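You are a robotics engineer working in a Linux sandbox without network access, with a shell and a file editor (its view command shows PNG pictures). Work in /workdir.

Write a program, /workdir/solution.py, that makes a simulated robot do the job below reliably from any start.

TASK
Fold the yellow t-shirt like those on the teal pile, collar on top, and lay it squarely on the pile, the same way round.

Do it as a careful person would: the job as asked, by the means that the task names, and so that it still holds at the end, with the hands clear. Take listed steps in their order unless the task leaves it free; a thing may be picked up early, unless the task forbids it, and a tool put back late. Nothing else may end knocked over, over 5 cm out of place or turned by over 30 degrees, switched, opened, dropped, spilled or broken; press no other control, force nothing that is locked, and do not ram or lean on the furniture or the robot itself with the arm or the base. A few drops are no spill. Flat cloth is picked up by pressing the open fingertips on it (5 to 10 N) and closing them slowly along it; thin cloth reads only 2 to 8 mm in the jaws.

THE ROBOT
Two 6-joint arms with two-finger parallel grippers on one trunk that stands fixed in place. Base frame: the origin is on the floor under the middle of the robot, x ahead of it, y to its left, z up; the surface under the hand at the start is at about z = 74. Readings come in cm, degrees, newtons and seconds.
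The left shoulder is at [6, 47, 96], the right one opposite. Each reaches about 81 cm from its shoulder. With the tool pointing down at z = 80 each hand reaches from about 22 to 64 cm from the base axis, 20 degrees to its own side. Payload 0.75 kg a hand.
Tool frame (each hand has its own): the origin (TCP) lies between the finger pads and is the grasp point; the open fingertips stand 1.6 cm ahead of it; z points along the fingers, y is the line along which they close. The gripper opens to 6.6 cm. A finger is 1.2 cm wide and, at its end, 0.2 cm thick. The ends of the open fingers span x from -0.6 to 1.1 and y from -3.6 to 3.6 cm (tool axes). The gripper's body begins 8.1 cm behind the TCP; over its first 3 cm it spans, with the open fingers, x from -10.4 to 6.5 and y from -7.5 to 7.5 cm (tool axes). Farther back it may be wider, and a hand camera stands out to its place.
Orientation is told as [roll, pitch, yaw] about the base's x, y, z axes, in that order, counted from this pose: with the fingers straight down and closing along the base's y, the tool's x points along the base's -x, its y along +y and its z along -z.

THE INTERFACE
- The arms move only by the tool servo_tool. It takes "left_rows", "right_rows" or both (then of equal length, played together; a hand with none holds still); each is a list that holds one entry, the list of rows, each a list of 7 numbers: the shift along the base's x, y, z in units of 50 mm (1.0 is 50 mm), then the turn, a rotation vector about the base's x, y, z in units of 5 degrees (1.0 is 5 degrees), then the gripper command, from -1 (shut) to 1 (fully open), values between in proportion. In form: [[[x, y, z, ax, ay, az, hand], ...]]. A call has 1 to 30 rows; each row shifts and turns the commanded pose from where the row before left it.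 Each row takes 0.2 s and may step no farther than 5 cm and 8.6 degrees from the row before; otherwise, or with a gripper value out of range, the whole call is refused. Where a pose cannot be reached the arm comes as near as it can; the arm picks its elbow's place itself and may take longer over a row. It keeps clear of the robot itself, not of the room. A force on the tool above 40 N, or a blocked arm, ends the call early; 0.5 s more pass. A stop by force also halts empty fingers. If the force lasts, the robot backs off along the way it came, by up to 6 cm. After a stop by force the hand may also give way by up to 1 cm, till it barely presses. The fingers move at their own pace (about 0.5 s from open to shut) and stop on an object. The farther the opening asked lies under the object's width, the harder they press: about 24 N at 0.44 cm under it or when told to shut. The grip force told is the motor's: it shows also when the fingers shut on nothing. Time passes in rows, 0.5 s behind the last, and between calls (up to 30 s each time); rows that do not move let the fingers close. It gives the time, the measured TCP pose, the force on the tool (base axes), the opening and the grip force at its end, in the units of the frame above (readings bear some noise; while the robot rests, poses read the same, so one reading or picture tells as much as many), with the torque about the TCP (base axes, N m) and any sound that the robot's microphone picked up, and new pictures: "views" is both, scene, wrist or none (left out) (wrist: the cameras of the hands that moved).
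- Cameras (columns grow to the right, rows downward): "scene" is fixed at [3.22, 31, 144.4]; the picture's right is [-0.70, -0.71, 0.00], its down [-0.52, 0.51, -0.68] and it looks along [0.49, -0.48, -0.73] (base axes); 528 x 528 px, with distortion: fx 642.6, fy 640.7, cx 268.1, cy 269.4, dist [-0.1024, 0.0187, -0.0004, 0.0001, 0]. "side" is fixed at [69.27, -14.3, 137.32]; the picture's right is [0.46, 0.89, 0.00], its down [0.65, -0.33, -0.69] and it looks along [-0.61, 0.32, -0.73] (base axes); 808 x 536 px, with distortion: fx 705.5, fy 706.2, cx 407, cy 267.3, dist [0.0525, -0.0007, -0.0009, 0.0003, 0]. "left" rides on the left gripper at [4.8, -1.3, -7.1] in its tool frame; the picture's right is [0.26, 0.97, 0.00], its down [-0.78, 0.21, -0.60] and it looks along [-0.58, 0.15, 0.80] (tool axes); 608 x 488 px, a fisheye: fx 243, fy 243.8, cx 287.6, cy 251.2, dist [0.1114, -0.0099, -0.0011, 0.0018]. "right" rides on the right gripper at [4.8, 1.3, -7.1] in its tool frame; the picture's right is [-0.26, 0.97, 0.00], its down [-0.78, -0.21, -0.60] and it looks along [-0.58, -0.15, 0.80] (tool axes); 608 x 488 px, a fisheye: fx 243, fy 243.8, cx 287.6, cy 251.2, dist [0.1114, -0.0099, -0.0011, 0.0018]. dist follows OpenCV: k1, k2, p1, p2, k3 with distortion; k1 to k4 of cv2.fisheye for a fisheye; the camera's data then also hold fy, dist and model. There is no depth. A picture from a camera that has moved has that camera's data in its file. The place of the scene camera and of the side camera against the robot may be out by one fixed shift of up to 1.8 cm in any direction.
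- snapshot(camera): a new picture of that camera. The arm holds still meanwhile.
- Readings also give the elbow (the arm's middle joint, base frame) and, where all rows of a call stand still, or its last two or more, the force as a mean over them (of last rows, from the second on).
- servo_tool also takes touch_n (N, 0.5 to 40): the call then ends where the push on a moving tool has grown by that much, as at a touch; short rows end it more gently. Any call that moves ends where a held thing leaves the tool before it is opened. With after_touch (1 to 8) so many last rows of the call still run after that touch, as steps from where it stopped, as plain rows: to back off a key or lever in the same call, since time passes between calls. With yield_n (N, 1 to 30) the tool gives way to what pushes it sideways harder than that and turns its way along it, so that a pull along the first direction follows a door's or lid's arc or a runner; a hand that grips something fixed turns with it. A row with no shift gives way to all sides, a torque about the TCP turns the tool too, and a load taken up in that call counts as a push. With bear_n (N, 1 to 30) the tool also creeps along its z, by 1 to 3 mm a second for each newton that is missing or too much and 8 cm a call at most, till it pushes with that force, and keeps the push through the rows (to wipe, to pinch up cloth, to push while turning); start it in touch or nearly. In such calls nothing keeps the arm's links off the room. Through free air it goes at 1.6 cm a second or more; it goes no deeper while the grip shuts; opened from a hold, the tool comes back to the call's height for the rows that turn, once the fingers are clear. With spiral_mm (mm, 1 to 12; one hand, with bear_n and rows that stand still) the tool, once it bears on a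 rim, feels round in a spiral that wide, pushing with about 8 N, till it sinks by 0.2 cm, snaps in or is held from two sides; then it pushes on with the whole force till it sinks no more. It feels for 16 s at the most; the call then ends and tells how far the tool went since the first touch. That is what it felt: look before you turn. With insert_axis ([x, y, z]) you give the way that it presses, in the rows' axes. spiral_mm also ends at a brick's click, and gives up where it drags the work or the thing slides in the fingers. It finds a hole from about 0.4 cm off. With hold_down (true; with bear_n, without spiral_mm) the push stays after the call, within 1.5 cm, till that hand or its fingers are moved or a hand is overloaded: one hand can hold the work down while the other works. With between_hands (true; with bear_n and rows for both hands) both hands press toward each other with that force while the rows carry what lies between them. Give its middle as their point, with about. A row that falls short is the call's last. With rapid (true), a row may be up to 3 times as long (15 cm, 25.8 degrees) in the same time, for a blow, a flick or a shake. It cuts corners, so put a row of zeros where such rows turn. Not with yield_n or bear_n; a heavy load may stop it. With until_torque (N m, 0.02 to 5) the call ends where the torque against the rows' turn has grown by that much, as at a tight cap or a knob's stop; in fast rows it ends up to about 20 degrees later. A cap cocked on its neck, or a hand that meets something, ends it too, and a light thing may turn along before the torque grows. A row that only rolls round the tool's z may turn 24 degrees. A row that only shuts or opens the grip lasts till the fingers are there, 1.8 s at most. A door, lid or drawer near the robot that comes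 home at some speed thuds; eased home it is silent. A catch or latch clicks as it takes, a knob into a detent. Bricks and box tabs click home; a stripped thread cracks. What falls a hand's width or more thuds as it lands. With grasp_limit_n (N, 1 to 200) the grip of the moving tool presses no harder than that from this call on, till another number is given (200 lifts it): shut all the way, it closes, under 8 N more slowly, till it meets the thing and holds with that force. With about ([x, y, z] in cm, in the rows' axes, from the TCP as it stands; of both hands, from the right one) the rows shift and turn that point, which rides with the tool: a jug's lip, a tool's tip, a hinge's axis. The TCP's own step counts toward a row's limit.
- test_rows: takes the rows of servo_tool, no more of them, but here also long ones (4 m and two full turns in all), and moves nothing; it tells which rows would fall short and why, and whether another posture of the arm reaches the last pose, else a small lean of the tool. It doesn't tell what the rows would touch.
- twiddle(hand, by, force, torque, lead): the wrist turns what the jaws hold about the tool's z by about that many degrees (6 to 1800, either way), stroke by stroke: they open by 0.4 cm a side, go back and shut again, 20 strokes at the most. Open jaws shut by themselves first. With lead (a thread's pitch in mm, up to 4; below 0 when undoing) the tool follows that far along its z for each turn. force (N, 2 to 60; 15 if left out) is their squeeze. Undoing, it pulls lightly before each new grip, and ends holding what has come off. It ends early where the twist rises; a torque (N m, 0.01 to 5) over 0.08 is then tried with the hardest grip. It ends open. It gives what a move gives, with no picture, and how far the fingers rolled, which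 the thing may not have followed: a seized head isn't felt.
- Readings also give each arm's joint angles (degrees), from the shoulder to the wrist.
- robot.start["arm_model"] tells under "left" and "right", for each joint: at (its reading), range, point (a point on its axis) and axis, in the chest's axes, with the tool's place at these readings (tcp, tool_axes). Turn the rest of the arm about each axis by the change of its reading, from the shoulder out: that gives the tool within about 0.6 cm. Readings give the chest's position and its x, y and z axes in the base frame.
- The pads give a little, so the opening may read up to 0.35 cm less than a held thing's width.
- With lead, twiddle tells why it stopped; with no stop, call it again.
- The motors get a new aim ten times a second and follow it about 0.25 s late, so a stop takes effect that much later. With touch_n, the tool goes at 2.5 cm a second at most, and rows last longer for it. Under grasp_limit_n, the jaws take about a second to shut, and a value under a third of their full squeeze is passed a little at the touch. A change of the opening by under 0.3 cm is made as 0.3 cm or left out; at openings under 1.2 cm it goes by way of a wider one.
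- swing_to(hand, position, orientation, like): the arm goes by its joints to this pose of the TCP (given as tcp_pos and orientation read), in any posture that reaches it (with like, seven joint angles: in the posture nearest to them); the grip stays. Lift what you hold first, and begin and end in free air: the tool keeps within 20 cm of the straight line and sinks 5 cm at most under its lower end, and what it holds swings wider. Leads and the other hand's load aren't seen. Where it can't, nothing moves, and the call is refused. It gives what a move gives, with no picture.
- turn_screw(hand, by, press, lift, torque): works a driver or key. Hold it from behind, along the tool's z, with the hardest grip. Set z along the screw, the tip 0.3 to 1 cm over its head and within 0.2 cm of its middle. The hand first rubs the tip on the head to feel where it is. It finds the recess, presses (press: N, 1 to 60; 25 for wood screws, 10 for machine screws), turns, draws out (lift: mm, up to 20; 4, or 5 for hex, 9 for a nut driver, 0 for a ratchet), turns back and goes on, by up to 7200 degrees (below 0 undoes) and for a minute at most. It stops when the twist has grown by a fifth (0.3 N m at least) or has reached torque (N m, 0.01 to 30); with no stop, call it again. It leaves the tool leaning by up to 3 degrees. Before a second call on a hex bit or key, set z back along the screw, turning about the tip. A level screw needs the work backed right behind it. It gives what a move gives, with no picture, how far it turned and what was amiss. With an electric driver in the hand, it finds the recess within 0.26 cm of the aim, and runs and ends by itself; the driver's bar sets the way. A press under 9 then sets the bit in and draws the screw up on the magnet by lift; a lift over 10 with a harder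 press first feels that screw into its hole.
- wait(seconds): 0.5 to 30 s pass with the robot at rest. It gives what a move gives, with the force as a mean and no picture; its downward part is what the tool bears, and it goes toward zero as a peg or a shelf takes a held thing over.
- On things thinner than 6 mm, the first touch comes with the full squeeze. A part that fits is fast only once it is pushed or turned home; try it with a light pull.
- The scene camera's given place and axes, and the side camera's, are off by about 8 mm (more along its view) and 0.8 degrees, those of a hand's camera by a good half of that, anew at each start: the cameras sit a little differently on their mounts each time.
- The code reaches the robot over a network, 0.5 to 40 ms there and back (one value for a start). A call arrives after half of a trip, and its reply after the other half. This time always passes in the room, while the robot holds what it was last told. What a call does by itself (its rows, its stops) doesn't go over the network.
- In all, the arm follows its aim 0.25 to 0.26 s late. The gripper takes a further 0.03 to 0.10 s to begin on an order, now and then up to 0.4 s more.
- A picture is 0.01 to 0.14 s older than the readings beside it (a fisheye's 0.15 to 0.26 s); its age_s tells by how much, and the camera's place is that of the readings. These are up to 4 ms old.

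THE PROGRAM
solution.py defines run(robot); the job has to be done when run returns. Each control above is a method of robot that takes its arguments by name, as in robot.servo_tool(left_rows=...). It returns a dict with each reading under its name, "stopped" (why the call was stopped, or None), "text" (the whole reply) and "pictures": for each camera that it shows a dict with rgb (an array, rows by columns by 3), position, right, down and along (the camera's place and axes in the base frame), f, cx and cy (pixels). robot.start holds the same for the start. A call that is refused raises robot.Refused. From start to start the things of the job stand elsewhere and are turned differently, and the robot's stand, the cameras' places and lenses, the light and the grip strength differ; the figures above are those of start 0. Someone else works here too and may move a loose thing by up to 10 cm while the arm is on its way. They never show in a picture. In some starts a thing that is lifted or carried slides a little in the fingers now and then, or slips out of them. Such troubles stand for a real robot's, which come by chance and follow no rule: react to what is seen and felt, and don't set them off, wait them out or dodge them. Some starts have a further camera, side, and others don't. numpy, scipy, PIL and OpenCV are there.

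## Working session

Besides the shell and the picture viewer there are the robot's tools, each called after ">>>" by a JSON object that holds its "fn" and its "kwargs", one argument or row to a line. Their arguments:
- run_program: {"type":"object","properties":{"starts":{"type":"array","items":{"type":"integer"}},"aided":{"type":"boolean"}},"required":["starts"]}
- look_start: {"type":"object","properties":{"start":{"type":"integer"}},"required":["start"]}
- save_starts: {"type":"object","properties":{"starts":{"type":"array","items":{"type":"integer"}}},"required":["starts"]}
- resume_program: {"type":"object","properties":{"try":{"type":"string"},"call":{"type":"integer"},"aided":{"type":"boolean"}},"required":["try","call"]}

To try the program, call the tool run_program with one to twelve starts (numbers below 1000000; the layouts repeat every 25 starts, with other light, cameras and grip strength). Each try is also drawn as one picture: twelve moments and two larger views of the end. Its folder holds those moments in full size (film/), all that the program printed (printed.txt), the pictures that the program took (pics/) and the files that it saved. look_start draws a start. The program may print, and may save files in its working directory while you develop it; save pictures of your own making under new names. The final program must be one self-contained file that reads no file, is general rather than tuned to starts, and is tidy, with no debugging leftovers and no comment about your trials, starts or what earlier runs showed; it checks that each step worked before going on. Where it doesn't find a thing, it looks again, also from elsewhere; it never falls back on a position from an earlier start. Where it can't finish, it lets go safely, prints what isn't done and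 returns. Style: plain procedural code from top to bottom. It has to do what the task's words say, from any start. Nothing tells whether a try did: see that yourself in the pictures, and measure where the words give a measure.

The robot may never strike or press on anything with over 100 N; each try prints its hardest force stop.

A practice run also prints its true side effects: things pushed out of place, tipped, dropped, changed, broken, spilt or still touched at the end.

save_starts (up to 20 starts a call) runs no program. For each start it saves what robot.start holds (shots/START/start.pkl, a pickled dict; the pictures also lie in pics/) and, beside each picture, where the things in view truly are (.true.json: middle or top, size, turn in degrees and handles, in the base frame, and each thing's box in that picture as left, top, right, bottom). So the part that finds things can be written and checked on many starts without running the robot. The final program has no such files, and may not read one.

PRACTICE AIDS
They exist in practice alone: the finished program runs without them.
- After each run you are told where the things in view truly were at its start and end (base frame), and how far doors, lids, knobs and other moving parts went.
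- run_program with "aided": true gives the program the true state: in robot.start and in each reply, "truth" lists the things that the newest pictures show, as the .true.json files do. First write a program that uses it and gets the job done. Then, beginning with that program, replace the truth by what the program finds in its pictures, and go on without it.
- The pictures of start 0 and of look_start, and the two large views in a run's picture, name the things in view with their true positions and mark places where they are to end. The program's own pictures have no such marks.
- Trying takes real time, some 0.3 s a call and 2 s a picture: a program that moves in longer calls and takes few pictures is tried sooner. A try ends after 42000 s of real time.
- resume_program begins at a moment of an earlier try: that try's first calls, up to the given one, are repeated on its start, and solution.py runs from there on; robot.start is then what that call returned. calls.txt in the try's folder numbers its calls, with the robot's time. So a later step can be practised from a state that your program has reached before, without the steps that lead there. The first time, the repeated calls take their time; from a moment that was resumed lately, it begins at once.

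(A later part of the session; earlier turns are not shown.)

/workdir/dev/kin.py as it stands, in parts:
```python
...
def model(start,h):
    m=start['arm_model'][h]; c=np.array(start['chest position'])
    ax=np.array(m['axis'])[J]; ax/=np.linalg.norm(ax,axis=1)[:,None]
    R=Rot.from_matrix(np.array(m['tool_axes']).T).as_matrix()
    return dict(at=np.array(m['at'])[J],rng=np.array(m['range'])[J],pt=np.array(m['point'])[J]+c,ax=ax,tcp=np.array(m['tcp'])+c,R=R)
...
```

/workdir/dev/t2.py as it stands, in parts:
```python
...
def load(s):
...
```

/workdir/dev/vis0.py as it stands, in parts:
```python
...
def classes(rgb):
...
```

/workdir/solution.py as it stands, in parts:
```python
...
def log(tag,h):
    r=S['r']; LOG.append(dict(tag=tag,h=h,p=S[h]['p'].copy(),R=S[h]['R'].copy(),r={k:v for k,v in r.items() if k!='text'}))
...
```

```bash
cd /workdir; ls -la . dev runs; cat dev/lib0.py; cat dev/geo.py; cat dev/kin.py
```

```text
.:
total 40
drwxr-xr-x  7 agent agent 4096 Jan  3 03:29 .
drwxr-xr-x 22 root  root  4096 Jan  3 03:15 ..
drwxr-xr-x  2 agent agent 4096 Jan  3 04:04 dev
drwxr-xr-x  2 agent agent 4096 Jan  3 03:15 pics
drwxr-xr-x 10 agent agent 4096 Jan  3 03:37 runs
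drwxr-xr-x 27 agent agent 4096 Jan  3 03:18 shots
-rw-r--r--  1 agent agent 4314 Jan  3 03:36 solution.py
drwxr-xr-x  3 agent agent 4096 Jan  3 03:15 start0

dev:
total 12916
drwxr-xr-x 2 agent agent    4096 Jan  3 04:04 .
drwxr-xr-x 7 agent agent    4096 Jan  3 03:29 ..
-rw-r--r-- 1 agent agent 4021585 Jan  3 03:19 all_right.png
-rw-r--r-- 1 agent agent 5329247 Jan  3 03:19 all_scene.png
-rw-r--r-- 1 agent agent 3737586 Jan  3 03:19 all_side.png
-rw-r--r-- 1 agent agent   41569 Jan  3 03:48 camerr.pkl
-rw-r--r-- 1 agent agent    2344 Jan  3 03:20 geo.py
-rw-r--r-- 1 agent agent    1228 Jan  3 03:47 kin.py
-rw-r--r-- 1 agent agent    2867 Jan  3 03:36 lib0.py
-rw-r--r-- 1 agent agent     712 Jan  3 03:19 mont.py
-rw-r--r-- 1 agent agent    1801 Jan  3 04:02 t1.py
-rw-r--r-- 1 agent agent    2895 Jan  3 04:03 t2.py
-rw-r--r-- 1 agent agent    1053 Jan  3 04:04 t3.py
-rw-r--r-- 1 agent agent    1651 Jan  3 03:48 vis0.py
-rw-r--r-- 1 agent agent   42618 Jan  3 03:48 z.png

runs:
total 40
drwxr-xr-x 10 agent agent 4096 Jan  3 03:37 .
drwxr-xr-x  7 agent agent 4096 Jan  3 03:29 ..
drwxr-xr-x  4 agent agent 4096 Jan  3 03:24 003_start0
drwxr-xr-x  4 agent agent 4096 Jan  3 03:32 004_start20
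drwxr-xr-x  4 agent agent 4096 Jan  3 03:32 004_start4
drwxr-xr-x  4 agent agent 4096 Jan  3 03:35 005_start4
drwxr-xr-x  4 agent agent 4096 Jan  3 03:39 006_start13
drwxr-xr-x  4 agent agent 4096 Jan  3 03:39 006_start19
drwxr-xr-x  4 agent agent 4096 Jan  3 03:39 006_start24
drwxr-xr-x  4 agent agent 4096 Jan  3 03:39 006_start4
import os, time, pickle, json
import numpy as np
from scipy.spatial.transform import Rotation as Rot
R0=np.diag([-1.,1.,-1.])
def rot_of(o): return Rot.from_euler('xyz',o,degrees=True).as_matrix()@R0
def eul(R): return Rot.from_matrix(R@R0.T).as_euler('xyz',degrees=True)
def rz(a): return Rot.from_euler('z',a,degrees=True).as_matrix()
def tool(yaw,lean=0,towards=0):
    ax=np.array([np.sin(np.radians(towards)),-np.cos(np.radians(towards)),0])
    return Rot.from_rotvec(ax*np.radians(lean)).as_matrix()@rz(yaw)@R0
S={}
def init(robot):
    S['robot']=robot; S['r']=robot.start; S['n']=0; S['t0']=time.time()
    for h in ('left','right'):
        S[h]=dict(p=np.array(robot.start[h+'_tcp_pos']),R=rot_of(robot.start[h+'_orientation']),g=1.0 if robot.start[h+'_opening']>6 else -1.0)
def show(tag,hands=('left','right')):
    r=S['r']
    for h in hands:
        print(f"{tag} t={r['time']:.1f} {h[0]} cmd={np.round(S[h]['p'],1)} d={np.round(np.array(r[h+'_tcp_pos'])-S[h]['p'],2)} dR={np.round(Rot.from_matrix(rot_of(r[h+'_orientation'])@S[h]['R'].T).as_rotvec(degrees=True),1)} F={r[h+'_ft_force']} o={r[h+'_opening']} gf={r[h+'_grip_force']} stop={r['stopped']} real={time.time()-S['t0']:.0f}",flush=True)
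def rows_to(h,p=None,R=None,g=None,n=1):
    s=S[h]; p=s['p'] if p is None else np.array(p,float); R=s['R'] if R is None else R; g=s['g'] if g is None else g
    d=(p-s['p'])/n/5; w=Rot.from_matrix(R@s['R'].T).as_rotvec(degrees=True)/n/5
    rows=[[*map(float,d),*map(float,w),float(s['g']+(g-s['g'])*(i+1)/n)] for i in range(n)]
    s.update(p=p,R=R,g=g); return rows
def need(h,p=None,R=None,g=None,v=2.5,w=6):
    s=S[h]; n=1
    if p is not None: n=max(n,np.linalg.norm(np.array(p)-s['p'])/v)
    if R is not None: n=max(n,np.degrees(Rot.from_matrix(R@s['R'].T).magnitude())/w)
    return int(np.ceil(n))
def send(rows,views='none',**kw):
    n=len(next(iter(rows.values())))
    for i in range(0,n,30):
        a={h+'_rows':[r[i:i+30]] for h,r in rows.items()}
        if views!='none' and i+30>=n: a['views']=views
        S['r']=S['robot'].servo_tool(**a,**kw)
        if S['r']['stopped']: break
    return S['r']
def go(tag,left=None,right=None,n=None,v=2.5,views='none',**kw):
    t={h:x for h,x in (('left',left),('right',right)) if x is not None}
    n=n or max(need(h,**x,v=v) for h,x in t.items())
    send({h:rows_to(h,**x,n=n) for h,x in t.items()},views,**kw); show(tag,t)
    return S['r']
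def snap(*cams):
    for c in cams:
        r=S['robot'].snapshot(camera=c)
        if 'truth' in r:
            for t in r['truth']:
                if 'yellow' in t['name']: print('  truth',{k:v for k,v in t.items() if k in('centre','own_corners','neck','top_z','lies_open')})
def tool2(dang,lean):
    return rz(dang)@Rot.from_euler('y',-lean,degrees=True).as_matrix()@R0
def variant(): return int(os.getcwd().split('start')[-1].split('_')[0])
import numpy as np, cv2
from scipy.spatial.transform import Rotation as Rot
def project(p, X):
    X=np.asarray(X,float); sh=X.shape[:-1]; X=X.reshape(-1,3)
    R=np.array([p['right'],p['down'],p['along']],float)
    c=(X-np.asarray(p['position'],float))@R.T
    d=np.asarray(p['dist'],float)
    if p['model']=='fisheye':
        r=np.hypot(c[:,0],c[:,1])+1e-12; t=np.arctan2(r,c[:,2]); t2=t*t
        td=t*(1+t2*(d[0]+t2*(d[1]+t2*(d[2]+t2*d[3]))))
        x,y=c[:,0]/r*td,c[:,1]/r*td
    else:
        z=np.maximum(c[:,2],1e-3); a,b=c[:,0]/z,c[:,1]/z; r2=a*a+b*b
        k=1+r2*(d[0]+r2*(d[1]+r2*d[4]))
        x=a*k+2*d[2]*a*b+d[3]*(r2+2*a*a); y=b*k+d[2]*(r2+2*b*b)+2*d[3]*a*b
    return np.stack([p['f']*x+p['cx'],p['fy']*y+p['cy']],1).reshape(sh+(2,))
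def rays(p,uv):
    uv=np.asarray(uv,float).reshape(-1,2)
    R=np.array([p['right'],p['down'],p['along']],float); d=np.asarray(p['dist'],float)
    x=(uv[:,0]-p['cx'])/p['f']; y=(uv[:,1]-p['cy'])/p['fy']
    if p['model']=='fisheye':
        td=np.hypot(x,y)+1e-12; t=td.copy()
        for _ in range(20):
            t2=t*t; t=td/(1+t2*(d[0]+t2*(d[1]+t2*(d[2]+t2*d[3]))))
        c=np.stack([x/td*np.sin(t),y/td*np.sin(t),np.cos(t)],1)
    else:
        K=np.array([[p['f'],0,p['cx']],[0,p['fy'],p['cy']],[0,0,1]])
        n=cv2.undistortPoints(uv.reshape(-1,1,2),K,d).reshape(-1,2)
        c=np.c_[n,np.ones(len(n))]; c/=np.linalg.norm(c,axis=1)[:,None]
    return c@R
def onplane(p,uv,z):
    r=rays(p,uv); o=np.asarray(p['position'],float)
    return o+r*((z-o[2])/r[:,2])[:,None]
def ortho(p,z=74.2,xr=(5,80),yr=(-70,50),s=8):
    xs=xr[1]-(np.arange(int((xr[1]-xr[0])*s))+.5)/s; ys=yr[1]-(np.arange(int((yr[1]-yr[0])*s))+.5)/s
    X,Y=np.meshgrid(xs,ys,indexing='ij')
    uv=project(p,np.stack([X,Y,np.full_like(X,z)],-1)).astype(np.float32)
    return cv2.remap(np.ascontiguousarray(p['rgb']),uv[...,0],uv[...,1],cv2.INTER_LINEAR)
def grid(im,xr=(5,80),yr=(-70,50),s=8):
    im=im.copy()
    for x in range(int(np.ceil(xr[0]/10))*10,int(xr[1])+1,10):
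        v=int((xr[1]-x)*s); cv2.line(im,(0,v),(im.shape[1],v),(0,0,255),1); cv2.putText(im,str(x),(2,v-2),0,.45,(255,0,0),1)
    for y in range(int(np.ceil(yr[0]/10))*10,int(yr[1])+1,10):
        u=int((yr[1]-y)*s); cv2.line(im,(u,0),(u,im.shape[0]),(0,0,255),1); cv2.putText(im,str(y),(u+2,12),0,.45,(255,0,0),1)
    return im
import numpy as np
from scipy.spatial.transform import Rotation as Rot
J=[0,1,3,4,5,6]
def rodr(a,t):
    K=np.array([[0,-a[2],a[1]],[a[2],0,-a[0]],[-a[1],a[0],0]]); return np.eye(3)+np.sin(t)*K+(1-np.cos(t))*K@K
def model(start,h):
    m=start['arm_model'][h]; c=np.array(start['chest position'])
    ax=np.array(m['axis'])[J]; ax/=np.linalg.norm(ax,axis=1)[:,None]
    R=Rot.from_matrix(np.array(m['tool_axes']).T).as_matrix()
    return dict(at=np.array(m['at'])[J],rng=np.array(m['range'])[J],pt=np.array(m['point'])[J]+c,ax=ax,tcp=np.array(m['tcp'])+c,R=R)
def fk(m,q):
    R=np.eye(3); t=np.zeros(3); A=[];P=[]
    for a,p,d in zip(m['ax'],m['pt'],np.radians(q-m['at'])):
        A.append(R@a); P.append(R@p+t)
        r=rodr(a,d); t=t+R@(p-r@p); R=R@r
    return R@m['tcp']+t,R@m['R'],np.array(A),np.array(P)
def ik(m,p,R,q):
    q=np.array(q,float)
    for _ in range(60):
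        pp,RR,A,P=fk(m,q)
        e=np.r_[p-pp,20*Rot.from_matrix(R@RR.T).as_rotvec()]
        if np.abs(e).max()<1e-3: break
        Jm=np.r_[np.cross(A,pp-P).T,20*A.T]
        d=np.degrees(np.linalg.solve(Jm.T@Jm+0.05*np.eye(6),Jm.T@e))
        q=np.clip(q+d*min(1,15/np.abs(d).max()),m['rng'][:,0],m['rng'][:,1])
    return q,np.linalg.norm(e)
```

```bash
cd /workdir; cat dev/vis0.py; cat dev/t2.py; cat dev/mont.py; cat shots/4/pics/*side*.true.json | head -150
```

```text
import numpy as np, cv2
from geo import *
from scipy.optimize import least_squares
def classes(rgb):
    i=cv2.GaussianBlur(rgb.astype(np.float32),(0,0),1.0)+3
    L=np.log(i); f=2*L[...,1]-L[...,0]-L[...,2]; rg=L[...,0]-L[...,1]
    lit=i.max(2)>70
    warm=lit&(rg>-0.03)&(L[...,0]-L[...,2]>0.15)
    v=f[warm]; t,_=cv2.threshold(np.clip(v*200+60,0,255).astype(np.uint8),0,255,cv2.THRESH_OTSU); t=(t-60)/200
    y=warm&(f>t); w=warm&(f<=t)
    teal=(i.max(2)>25)&(rg<-0.2)
    return y,w,teal,t
def edge_px(y,w,teal):
    k=np.ones((3,3),np.uint8)
    y=cv2.morphologyEx(y.astype(np.uint8),cv2.MORPH_OPEN,k)
    n,lab,st,_=cv2.connectedComponentsWithStats(y); y=np.isin(lab,[i for i in range(1,n) if st[i,4]>300]).astype(np.uint8)
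    other=cv2.morphologyEx((~(y>0)&~w).astype(np.uint8),cv2.MORPH_OPEN,k); other[:2]=other[-2:]=1; other[:,:2]=other[:,-2:]=1
    bad=cv2.dilate(other,np.ones((9,9),np.uint8))>0
    e=(cv2.morphologyEx(y,cv2.MORPH_GRADIENT,cv2.getStructuringElement(cv2.MORPH_CROSS,(3,3)))>0)&~bad
    return np.argwhere(e)[:,::-1].astype(float)
HALF=np.array([(0,16.65),(26,16.65),(25,20),(34.6,25.25),(41,14.5),(43.7,6.7),(45.2,5.5),(43.9,3),(43.5,0)])
def poly(H=HALF): return np.r_[H,H[-2::-1]*[1,-1]]
def sdist(P,Q):
    A=P; B=np.roll(P,-1,0); D=B-A
    t=np.clip(((Q[:,None]-A)*D).sum(2)/(D*D).sum(1),0,1); V=Q[:,None]-A-t[...,None]*D
    d=np.linalg.norm(V,axis=2); k=d.argmin(1); i=np.arange(len(Q))
    return d[i,k]*np.sign(D[k,0]*V[i,k,1]-D[k,1]*V[i,k,0])
def truth_frame(t):
    c=np.array(t['own_corners'])[:,:2]; o=(c[0]+c[1])/2; u=np.array(t['neck'][:2])-o; u/=np.linalg.norm(u)
    return o,np.array([u,[-u[1],u[0]]])
import sys; sys.path.insert(0,'dev')
from vis0 import *; from kin import *; from lib0 import rot_of; import pickle
np.set_printoptions(precision=2,suppress=True,linewidth=200,sign=' ')
H0=np.array([[-0.7,16.9],[26.6,16.9],[24.7,20.9],[34.5,26.6],[40.2,17.2],[44.1,7],[45.5,5.3],[44.3,3.1],[43.9,0]])
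def load(s):
    L=pickle.load(open(f'runs/006_start{s}/log.pkl','rb')); st=L[0]['r']
    o,A=truth_frame([t for t in st['truth'] if 'yellow' in t['name']][0]); V=[]
    ms={h:model(st,h) for h in('left','right')}
    for l in L[1:]:
        if 'pic' not in l: continue
        p=l['pic']; h=l['h']; y,w,teal,t=classes(p['rgb']); e=edge_px(y,w,teal)
        r=rays(p,e); r=r[r[:,2]<-0.3]; r=r[::max(1,len(r)//50)]
        c0=np.array(p['position']); tcp=np.array(l['r'][h+'_tcp_pos']); Rt=rot_of(l['r'][h+'_orientation'])
        q=np.array(l['r'][h+'_joint angles'])[J]; pf,Rf,Ax,P=fk(ms[h],q)
        V.append(dict(h=int(h=='right'),r=r@Rt,c=(c0-tcp)@Rt,tcp=tcp,Rt=Rt,q=q,Ax=Ax,P=P,qc=ik(ms[h],l['p'],l['R'],q)[0]))
    return V,o,A
rv=lambda a:Rot.from_rotvec(a,degrees=True).as_matrix()
def pose(v,x,kind):
    # x: 0:3 cam rot(tool), 3:6 cam shift(tool), 6:9 base rot, 9:12 base shift, 12:18 joint offs, 18:21 sag
    w=x[6:9].copy(); dp=x[9:12].copy(); dq=x[12:18].copy()
    lev=np.cross(v['tcp']-v['P'],[0,0,-1]); dq[[1,2,4]]+=x[18:21]*(lev*v['Ax']).sum(1)[[1,2,4]]/[50,30,20]
    w+=dq@v['Ax']; dp+=np.radians(dq)@np.cross(v['Ax'],v['tcp']-v['P'])
    return v['tcp']+dp,rv(w)@v['Rt'],w,dp
def pts(v,x,kind):
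    p,R,_,_=pose(v,x,kind); c=p+R@(v['c']+x[3:6]); rr=v['r']@(R@rv(x[:3])).T
    d=(74.2-c[2])/rr[:,2]; return (c+rr*d[:,None])[:,:2],d/np.sqrt(-rr[:,2])
PRI={'base':[.5]*3+[.4]*3+[4]*3+[.7]*3+[1e-3]*9,'joint':[.5]*3+[.4]*3+[1e-3]*6+[3]*6+[1e-3]*3,'jsag':[.5]*3+[.4]*3+[1e-3]*6+[3]*6+[2]*3,'all':[.5]*3+[.4]*3+[4]*3+[.7]*3+[3]*6+[2]*3}
def fit(V,o,A,kind,H=H0):
    pr=np.array(PRI[kind]); P=poly(H)
    def q_of(z):
        Q=[];D=[]
        for v in V:
            q,d=pts(v,z[3+21*v['h']:24+21*v['h']]*pr,kind); Q.append(q); D.append(d)
        a=np.radians(z[2]); return ((np.concatenate(Q)-o)@A.T-z[:2])@np.array([[np.cos(a),-np.sin(a)],[np.sin(a),np.cos(a)]]),np.concatenate(D)
    def res(z,sc):
        q,d=q_of(z); r=sdist(P,q)/d*243/sc; return np.r_[np.sign(r)*np.sqrt(np.log1p(r*r))*sc/1.5,z[3:]]
    z=np.zeros(45)
    for sc in (15,4,1.5): z=least_squares(res,z,args=(sc,),max_nfev=12).x
    q,d=q_of(z); return z,pr,q,d,np.percentile(abs(sdist(P,q)/d*243),[50,75,90])
if __name__=='__main__':
  for s in (19,4):
    V,o,A=load(s)
    for kind in PRI:
        z,pr,q,d,e=fit(V,o,A,kind); print(s,kind,'px',e,'shirt',z[:3],flush=True)
        if kind in('jsag','base'):
          for k in (0,1):
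            x=z[3+21*k:24+21*k]*pr; W=np.array([np.r_[pose(v,x,kind)[2:]] for v in V if v['h']==k]); print('   ',x[abs(pr)>.01],'\n       mean',W.mean(0),'sd',W.std(0))
import cv2,numpy as np,sys
def mont(ims,cols,w=None):
    if w: ims=[cv2.resize(i,(w,int(i.shape[0]*w/i.shape[1])),interpolation=cv2.INTER_AREA) for i in ims]
    h=max(i.shape[0] for i in ims); w=max(i.shape[1] for i in ims)
    rows=(len(ims)+cols-1)//cols
    out=np.zeros((rows*h,cols*w,3),np.uint8)
    for k,i in enumerate(ims):
        r,c=divmod(k,cols); out[r*h:r*h+i.shape[0],c*w:c*w+i.shape[1]]=i
    return out
if __name__=='__main__':
    out,cols,w=sys.argv[1],int(sys.argv[2]),int(sys.argv[3])
    ims=[]
    for f in sys.argv[4:]:
        i=cv2.imread(f)
        if i is None: continue
        cv2.putText(i,f[-26:],(4,16),0,0.55,(0,0,255),2); ims.append(i)
    cv2.imwrite(out,mont(ims,cols,w))
{"time_s": 0.0, "things": [{"name": "yellow t-shirt", "centre": [42.1, 5.8, 74.2], "corners": [[53.8, 30.9, 74.3], [19.1, 22.6, 74.2], [18.8, -10.7, 74.2], [53.4, -19.5, 74.3]], "top_z": 74.8, "own_corners": [[18.8, -10.7, 74.2], [19.1, 22.6, 74.2], [53.8, 30.9, 74.3], [53.4, -19.5, 74.3]], "lies_open": 1.0, "neck": [62.4, 5.6, 74.2], "box": [154, 270, 507, 538]}, {"name": "folded teal t-shirt", "centre": [35.4, -31.5, 77.1], "size": [18.9, 22.9, 2.1], "yaw": -99.0, "tilt": 0, "foot_top_z": [76.1, 78.2], "box": [111, 220, 263, 317]}, {"name": "folded teal t-shirt", "centre": [36.3, -33.0, 75.0], "size": [18.9, 22.9, 2.1], "yaw": -101.0, "tilt": 0, "foot_top_z": [73.8, 76.2], "box": [110, 264, 260, 327]}]}
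```

View /workdir/start0/pics/000_side.png

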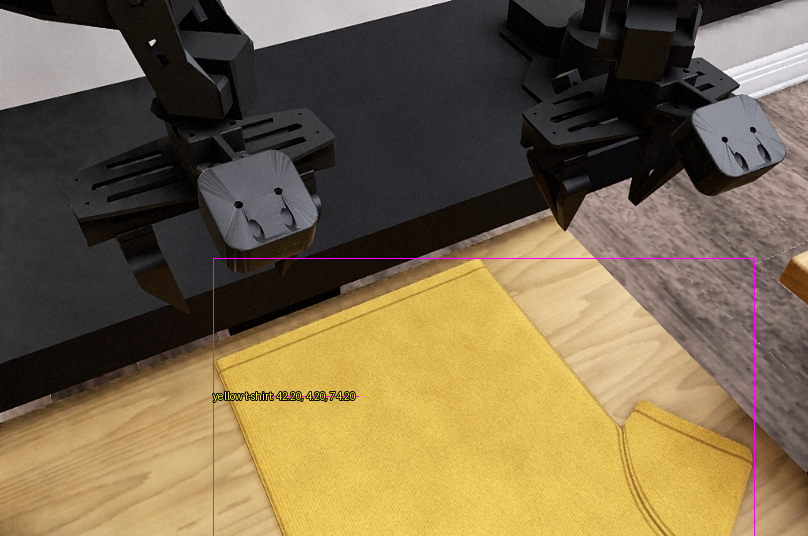

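View /workdir/start0/pics/000_right.png

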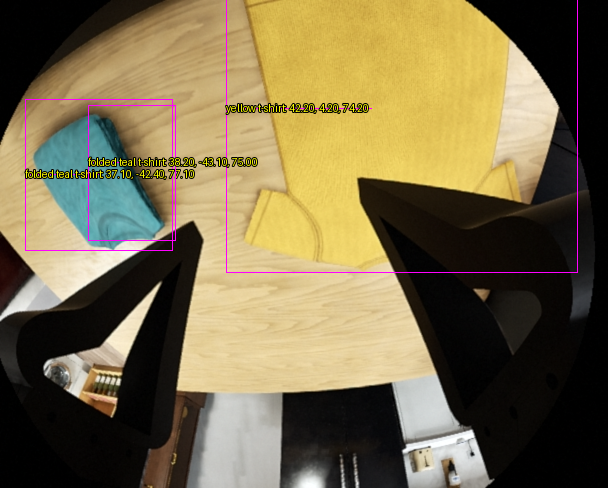

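```bash
cd /workdir; ls runs/004_start4 runs/004_start4/pics runs/005_start4/pics; cat solution.py | tail -30; cat dev/t3.py; python3 - <<'E'
import json,glob
for s in range(25):
    T={}
    for f in glob.glob(f'shots/{s}/pics/*.true.json'):
        for t in json.load(open(f))['things']:
            T[(t['name'],t['centre'][2]>76)]=t
    y=T[('yellow t-shirt',False)]; p=T.get(('folded teal t-shirt',True))
    import numpy as np
    c=np.array(y['own_corners']); o=(c[0]+c[1])/2; u=np.array(y['neck'])-o
    print(s,'hem',o[:2].round(1),'ang %.1f'%np.degrees(np.arctan2(u[1],u[0])),'w %.1f l %.1f'%(np.linalg.norm(c[0]-c[1]),np.linalg.norm(u)),'pile',p and (p['centre'],p['yaw']+90,p['size']), 'side' if glob.glob(f'shots/{s}/pics/*side.png') else '')
E
```

```text
runs/004_start4:
calls.txt
film
film.png
pics
printed.txt
solution.py

runs/004_start4/pics:
000_left.json
000_left.png
000_right.json
000_right.png
000_scene.json
000_scene.png
000_side.json
000_side.png
004_left.json
004_left.png
006_left.json
006_left.png
007_side.json
007_side.png
010_left.json
010_left.png
011_side.json
011_side.png
014_left.json
014_left.png
015_side.json
015_side.png
016_scene.json
016_scene.png

runs/005_start4/pics:
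000_left.json
000_left.png
000_right.json
000_right.png
000_scene.json
000_scene.png
000_side.json
000_side.png
    return rz(dang)@Rot.from_euler('y',-lean,degrees=True).as_matrix()@R0
def variant(): return int(os.getcwd().split('start')[-1].split('_')[0])
LOG=[]
def log(tag,h):
    r=S['r']; LOG.append(dict(tag=tag,h=h,p=S[h]['p'].copy(),R=S[h]['R'].copy(),r={k:v for k,v in r.items() if k!='text'}))
def run(robot):
    init(robot); rng=np.random.default_rng(variant())
    LOG.append(dict(tag='start',r=dict(robot.start)))
    go('a',left=dict(p=[35,35,104],R=tool(0)),right=dict(p=[66,-22,80],R=tool2(25,20)))
    h='right'
    for z in (78,76.5,75.5,75,74.5,74,73.5):
        go('z',right=dict(p=[66,-22,z]),n=3); log('z',h)
    go('still',right={},n=8); log('z',h)
    for z in (74.5,76,78,80):
        go('z',right=dict(p=[66,-22,z]),n=3); log('z',h)
    go('z',right=dict(p=[66,-22,76.5]),n=3)
    go('bear',right={},n=6,bear_n=6); print(S['r']['text'].split('\n')[-1])
    go('still',right={},n=3)
    go('z',right=dict(p=[66,-22,82]),n=5); go('z',right=dict(p=[66,-22,80]),n=3)
    go('z',right=dict(p=[50,-25,100],R=tool(0)))
    for h,sg in (('right',-1),('left',1)):
        for k in range(16):
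            p=np.array([rng.uniform(28,52),sg*rng.uniform(3,22),rng.uniform(82,106)])
            R=tool(rng.uniform(-70,70)-sg*10,rng.uniform(0,25),-sg*50+rng.uniform(-60,60))
            S['r']=None
            t={h:dict(p=p,R=R)}
            n=need(h,p,R); send({h:rows_to(h,p,R,None,n)+rows_to(h,n=2)}); log('move',h)
            s=robot.snapshot(camera=h); LOG[-1]['pic']=s['pictures'][h]
        go('away',**{h:dict(p=[35,sg*35,104],R=tool(0))})
    pickle.dump(LOG,open('log.pkl','wb'))
from t2 import *
Qs=[];Ds=[];E=[]
H=H0.copy()
data=[load(s) for s in (19,4,13,24)]
for it in range(3):
    Qs=[];Ds=[]
    for V,o,A in data:
        z,pr,q,d,e=fit(V,o,A,'jsag',H); Qs.append(q); Ds.append(d)
        if it==2: print(e,z[:3],z[3+12:3+21]*pr[12:],z[24+12:24+21]*pr[12:])
    Q=np.concatenate(Qs); D=np.concatenate(Ds)
    def mk(z):
        H=z.reshape(-1,2).copy(); H[-1,1]=0; return H
    H=mk(least_squares(lambda z:np.r_[sdist(poly(mk(z)),Q)/D*243/1.5,(z-H0.ravel())/.3],H.ravel(),loss='cauchy',max_nfev=20).x)
    print(np.round(H,2).tolist(),flush=True)
rows=[]
for V,o,A in data:
    for a,b in zip(V,V[1:]):
        if a['h']==b['h']:
            lev=(np.cross(b['tcp']-b['P'],[0,0,-1])*b['Ax']).sum(1)
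            rows.append((b['qc']-a['qc'],b['q']-b['qc'],lev))
R=np.array(rows); ok=(abs(R[:,1])<3.2).all(1); R=R[ok]; print(ok.mean())
for j in range(6):
    k=abs(R[:,0,j])>3; X=np.c_[np.sign(R[k,0,j]),np.ones(k.sum()),R[k,2,j]/50]; c=np.linalg.lstsq(X,R[k,1,j],rcond=None)[0]; print(j,c,(R[k,1,j]-X@c).std(),R[k,2,j].mean())
0 hem [19.  4.] ang 0.3 w 33.3 l 43.5 pile ([37.1, -42.4, 77.1], 2.0, [18.9, 22.9, 2.1]) side
1 hem [19.5 11.8] ang -3.8 w 33.3 l 43.4 pile ([49.2, -30.9, 77.1], 4.0, [18.9, 22.9, 2.1]) side
2 hem [19.2  6.5] ang -3.6 w 33.4 l 43.4 pile None side
3 hem [19.5  1.7] ang -1.1 w 33.3 l 43.5 pile ([42.5, -36.6, 77.1], -1.0, [18.9, 22.9, 2.1]) side
4 hem [19.  6.] ang -0.5 w 33.3 l 43.5 pile ([35.4, -31.5, 77.1], -9.0, [18.9, 22.9, 2.1]) side
5 hem [19.2  1.5] ang 0.3 w 33.3 l 43.5 pile ([38.2, -38.4, 77.1], 2.0, [18.9, 22.9, 2.1]) side
6 hem [20.4  6.3] ang 0.5 w 33.2 l 43.5 pile ([50.3, -36.5, 77.1], -14.0, [18.9, 22.9, 2.1]) side
7 hem [19.8  3.8] ang -4.7 w 33.2 l 43.4 pile ([38.7, -39.4, 77.1], 9.0, [18.9, 22.9, 2.1]) side
8 hem [19.6  6.5] ang 4.8 w 33.3 l 43.4 pile ([43.1, -33.2, 77.1], -7.0, [18.9, 22.9, 2.1]) side
9 hem [20.   5.8] ang -5.5 w 33.4 l 43.5 pile ([46.7, -40.4, 77.1], 29.0, [18.9, 22.9, 2.1]) side
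10 hem [19.4 -1.3] ang 0.3 w 33.3 l 43.5 pile ([29.7, -39.9, 77.1], 2.0, [18.9, 22.9, 2.1]) side
11 hem [20.3  5.9] ang 2.0 w 33.2 l 43.4 pile ([39.9, -30.0, 77.1], -10.0, [18.9, 22.9, 2.1]) side
12 hem [21.   7.2] ang 3.3 w 33.3 l 43.5 pile ([49.0, -35.8, 77.1], -15.0, [18.9, 22.9, 2.1]) side
13 hem [21.6  8.4] ang -1.6 w 33.3 l 43.5 pile ([36.3, -34.7, 77.1], -19.0, [18.9, 22.9, 2.1]) side
14 hem [18.4 -1.7] ang 1.4 w 33.3 l 43.5 pile ([40.8, -47.0, 77.1], 17.0, [18.9, 22.9, 2.1]) side
15 hem [19.  -1.7] ang 3.4 w 33.4 l 43.5 pile ([36.6, -46.7, 77.1], -20.0, [18.9, 22.9, 2.1]) side
16 hem [22.8  5.6] ang -0.3 w 33.3 l 43.5 pile ([41.7, -33.2, 77.1], -20.0, [18.9, 22.9, 2.1]) side
17 hem [19.  -4.7] ang 3.0 w 33.2 l 43.5 pile ([44.9, -43.3, 77.1], -26.0, [18.9, 22.9, 2.1]) side
18 hem [22.  11.8] ang -7.3 w 33.4 l 43.4 pile ([46.6, -31.8, 77.1], -18.0, [18.9, 22.9, 2.1]) side
19 hem [20.1 11. ] ang 6.3 w 33.3 l 43.5 pile ([35.7, -31.8, 77.1], 35.0, [18.9, 22.9, 2.1]) side
20 hem [20.4  4.7] ang -0.6 w 33.3 l 43.5 pile None side
21 hem [20.9  7. ] ang -6.5 w 33.3 l 43.5 pile ([35.8, -42.1, 77.1], 10.0, [18.9, 22.9, 2.1]) side
22 hem [19.6  6.7] ang -5.2 w 33.3 l 43.4 pile ([38.7, -39.8, 77.1], 13.0, [18.9, 22.9, 2.1]) side
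23 hem [18.3  2.2] ang -0.7 w 33.3 l 43.4 pile ([41.4, -46.9, 77.1], -13.0, [18.9, 22.9, 2.1]) side
24 hem [19.8  7. ] ang 0.9 w 33.3 l 43.5 pile ([35.1, -33.6, 77.1], -28.0, [18.9, 22.9, 2.1]) side
```

```bash
cd /workdir; cat > dev/t4.py <<'E'
import sys; sys.path.insert(0,'dev')
from vis0 import *; from kin import *; from lib0 import rot_of; import pickle
np.set_printoptions(precision=2,suppress=True,linewidth=200,sign=' ')
rows=[]
for s in (19,4,13,24):
    L=pickle.load(open(f'runs/006_start{s}/log.pkl','rb')); st=L[0]['r']
    ms={h:model(st,h) for h in('left','right')}
    if s==19: print(ms['right']); print(st['chest position']); print({k:v for k,v in L[-1]['pic'].items() if k!='rgb'}); print(L[-1]['r'].keys())
    for h in ('left','right'):
        T=[];prev=None
        for l in L[1:]:
            if 'pic' not in l or l['h']!=h: continue
            rgb=l['pic']['rgb']; y,w,teal,t=classes(rgb)
            i=cv2.GaussianBlur(rgb.astype(np.float32),(0,0),1.0)+3; Lg=np.log(i); f=2*Lg[...,1]-Lg[...,0]-Lg[...,2]
            T.append((t,np.median(f[y]),np.median(f[w]),np.median(i[y][:,0])))
            q=np.array(l['r'][h+'_joint angles'])[J]; qc=ik(ms[h],l['p'],l['R'],q)[0]; pf,Rf,Ax,P=fk(ms[h],q)
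            lev=(np.cross(pf-P,[0,0,-1])*Ax).sum(1)
            if prev is not None: rows.append((qc-prev,q-qc,lev,np.full(6,s+(h=='left')*.5)))
            prev=qc
        T=np.array(T); print(s,h,'thr',T[:,0].min().round(2),T[:,0].max().round(2),'y',T[:,1].min().round(2),T[:,1].max().round(2),'w',T[:,2].min().round(2),T[:,2].max().round(2),T[:,3].min(),T[:,3].max())
R=np.array(rows); ok=(abs(R[:,1])<3.5).all(1); R=R[ok]; print(ok.mean())
for j in range(6):
    k=abs(R[:,0,j])>3; sg=np.sign(R[k,0,j]); lv=R[k,2,j]/50
    X=np.c_[sg,np.ones(k.sum()),lv,sg*abs(lv)]; c=np.linalg.lstsq(X,R[k,1,j],rcond=None)[0]; print(j,c,(R[k,1,j]-X@c).std(),'lev',lv.mean(),lv.std())
    for s in np.unique(R[:,3,0]):
        kk=k&(R[:,3,0]==s); X=np.c_[np.sign(R[kk,0,j]),np.ones(kk.sum())]; c=np.linalg.lstsq(X,R[kk,1,j],rcond=None)[0]; print('   ',s,c,round((R[kk,1,j]-X@c).std(),2),end='')
    print()
E
python3 dev/t4.py; python3 - <<'E'
import pickle,numpy as np
for s in range(0,25,3):
    st=pickle.load(open(f'/workdir/shots/{s}/start.pkl','rb')); print(s,st['chest position'],st['left_tcp_pos'],st['right_tcp_pos'],st['arm_model']['right']['point'][1],list(st['pictures']))
E
```

```text
{'at': array([ 55.33,  32.87,  58.58,   0.03,  89.46,  55.27]), 'rng': array([[-175.,  175.],
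       [-104.,   70.],
       [   2.,  178.],
       [-175.,  175.],
       [-105.,  126.],
       [-175.,  175.]]), 'pt': array([[  5.99, -46.99,  91.19],
       [  5.99, -46.99,  95.99],
       [ 18.1 , -29.48, 117.95],
       [ 29.47, -13.04, 117.44],
       [ 35.16,  -4.82, 117.19],
       [ 35.06,  -4.96, 106.72]]), 'ax': array([[ 0.  ,  0.  ,  1.  ],
       [-0.82,  0.57,  0.  ],
       [-0.82,  0.57,  0.  ],
       [ 0.57,  0.82, -0.03],
       [-0.82,  0.57,  0.  ],
       [-0.01, -0.01, -1.  ]]), 'tcp': array([34.98, -5.08, 97.22]), 'R': array([[-1.  , -0.  , -0.01],
       [-0.  ,  1.  , -0.01],
       [ 0.01, -0.01, -1.  ]])}
[-0.01, 0.01, 95.99]
{'position': array([  42.59,   17.21,  110.26]), 'right': array([-0.04,  1.  ,  0.02]), 'down': array([ 0.52,  0.  ,  0.85]), 'along': array([ 0.85,  0.05, -0.52]), 'f': 243.0, 'cx': 287.6, 'cy': 251.2, 'fy': 243.8, 'dist': array([ 0.11, -0.01, -0.  ,  0.  ]), 'model': 'fisheye', 'age_s': 0.168}
dict_keys(['stopped', 'time', 'left_tcp_pos', 'left_orientation', 'left_ft_force', 'left_mean force', 'left_wrist_torque', 'left_opening', 'left_grip_force', 'left_joint angles', 'left_elbow', 'right_tcp_pos', 'right_orientation', 'right_ft_force', 'right_mean force', 'right_wrist_torque', 'right_opening', 'right_grip_force', 'right_joint angles', 'right_elbow', "left joints allow a turn about the tool's z of", 'chest position', 'chest axes', 'truth', 'pictures'])
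19 left thr 0.36 0.42 y 0.58 0.65 w 0.14 0.21 221.23956298828125 256.70123291015625
19 right thr 0.24 0.39 y 0.29 0.6 w 0.16 0.22 190.7147216796875 254.2340087890625
4 left thr 0.42 0.54 y 0.69 0.83 w 0.19 0.29 256.59088134765625 257.53009033203125
4 right thr 0.38 0.43 y 0.58 0.67 w 0.19 0.22 213.68824768066406 246.49217224121094
13 left thr 0.42 0.46 y 0.67 0.72 w 0.2 0.25 198.47621154785156 238.51353454589844
13 right thr 0.32 0.43 y 0.46 0.68 w 0.18 0.22 229.8446502685547 256.99114990234375
24 left thr 0.4 0.44 y 0.66 0.7 w 0.16 0.22 164.59976196289062 189.5773162841797
24 right thr 0.32 0.42 y 0.5 0.67 w 0.16 0.22 182.70892333984375 233.8428497314453
0.675
0 [-0.16 -0.26  0.    0.  ] 0.44994715085801334 lev 0.0 0.0
    4.0 [-0.25 -0.56] 0.38    4.5 [-0.12 -0.01] 0.25    13.5 [-0.03 -0.15] 0.38    19.0 [-0.27 -0.65] 0.39    19.5 [-0.08  0.02] 0.29    24.0 [ 0.2 -0.2] 0.0    24.5 [-0.14 -0.04] 0.3
1 [ 0.21  0.86  0.26 -1.17] 0.8348881456126439 lev 0.9813545108573397 0.1172247088340161
    4.0 [-0.89  1.65] 0.38    4.5 [-0.92  0.27] 0.26    13.5 [-1.    0.48] 0.32    19.0 [-0.81  2.05] 0.61    19.5 [-1.19  0.69] 0.4    24.0 [ 0.92  0.92] 0.0    24.5 [-1.03  0.34] 0.16
2 [-2.72 -0.3   1.21  3.76] 0.8348185464182857 lev 0.6236337875876271 0.057725457527994864
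    4.0 [-0.21  1.2 ] 0.71    4.5 [-0.5   0.44] 0.45    13.5 [-0.59  0.27] 0.44    19.0 [ 0.09 -0.2 ] 0.93    19.5 [-0.71  0.21] 0.76    24.0 [ 0.63 -0.63] 0.0    24.5 [-0.55  0.55] 0.43
3 [-0.04  0.24  5.8   1.75] 0.9217651569922444 lev 0.004968402718027754 0.06140727324788239
    4.0 [-0.14  0.69] 0.6    4.5 [ 0.05  0.08] 0.65    13.5 [-0.24  0.54] 0.8    19.0 [-0.59  0.54] 1.15    19.5 [ 0.01 -0.27] 0.88    24.0 [-0.78  0.78] 0.0    24.5 [-0.34  0.06] 0.81
4 [-0.69 -0.55  1.91  8.45] 0.975289165734958 lev 0.05995886024189378 0.045361800637403714
    4.0 [-0.25 -2.21] 0.46    4.5 [-0.4   0.08] 0.38    13.5 [-0.53  0.01] 0.45    19.0 [-0.17 -1.16] 0.57    19.5 [-0.11  0.11] 0.66    24.0 [-0.16 -0.16] 0.0    24.5 [-0.31  0.02] 0.37
5 [   -0.02    -0.46 11095.52  4436.86] 0.9010672435834878 lev 1.063721042303474e-05 3.658672054746747e-05
    4.0 [ 0.29 -0.81] 0.62    4.5 [ 0.25  0.21] 0.94    13.5 [ 0.52 -0.3 ] 0.64    19.0 [ 0.13 -0.94] 1.44    19.5 [ 0.38 -0.11] 0.66    24.0 [ 0.3 -0.3] 0.0    24.5 [ 0.18  0.05] 0.67
0 [-0.01, 0.01, 96.0] [37.43, 18.64, 98.74] [33.7, -10.73, 100.97] [6.0, -47.0, 0.0] ['scene', 'right', 'left', 'side']
3 [-0.01, -0.0, 96.0] [36.73, 19.99, 98.18] [32.49, -14.08, 105.48] [6.0, -47.0, 0.0] ['scene', 'right', 'left', 'side']
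6 [-0.01, -0.01, 95.99] [37.27, 19.01, 97.73] [33.46, -11.34, 103.48] [6.0, -47.0, 0.0] ['scene', 'right', 'left', 'side']
9 [0.0, -0.01, 96.01] [36.64, 20.23, 103.44] [32.26, -14.47, 99.92] [6.0, -47.0, 0.0] ['scene', 'right', 'left', 'side']
12 [0.01, -0.01, 96.01] [36.28, 20.83, 102.1] [28.39, -5.88, 103.01] [6.0, -47.0, 0.0] ['scene', 'right', 'left', 'side']
15 [-0.01, -0.0, 96.0] [34.09, 9.65, 101.48] [41.27, -22.53, 98.96] [6.0, -47.0, 0.0] ['scene', 'right', 'left', 'side']
18 [-0.0, -0.01, 96.0] [35.79, 21.65, 104.24] [28.28, -6.57, 105.77] [6.0, -47.0, 0.0] ['scene', 'right', 'left', 'side']
21 [0.0, 0.01, 96.0] [32.75, 13.58, 99.19] [33.64, -10.95, 104.47] [6.0, -47.0, 0.0] ['scene', 'right', 'left', 'side']
24 [0.01, -0.0, 95.99] [38.37, 25.5, 105.77] [34.62, -7.39, 97.2] [6.0, -47.0, 0.0] ['scene', 'right', 'left', 'side']
```

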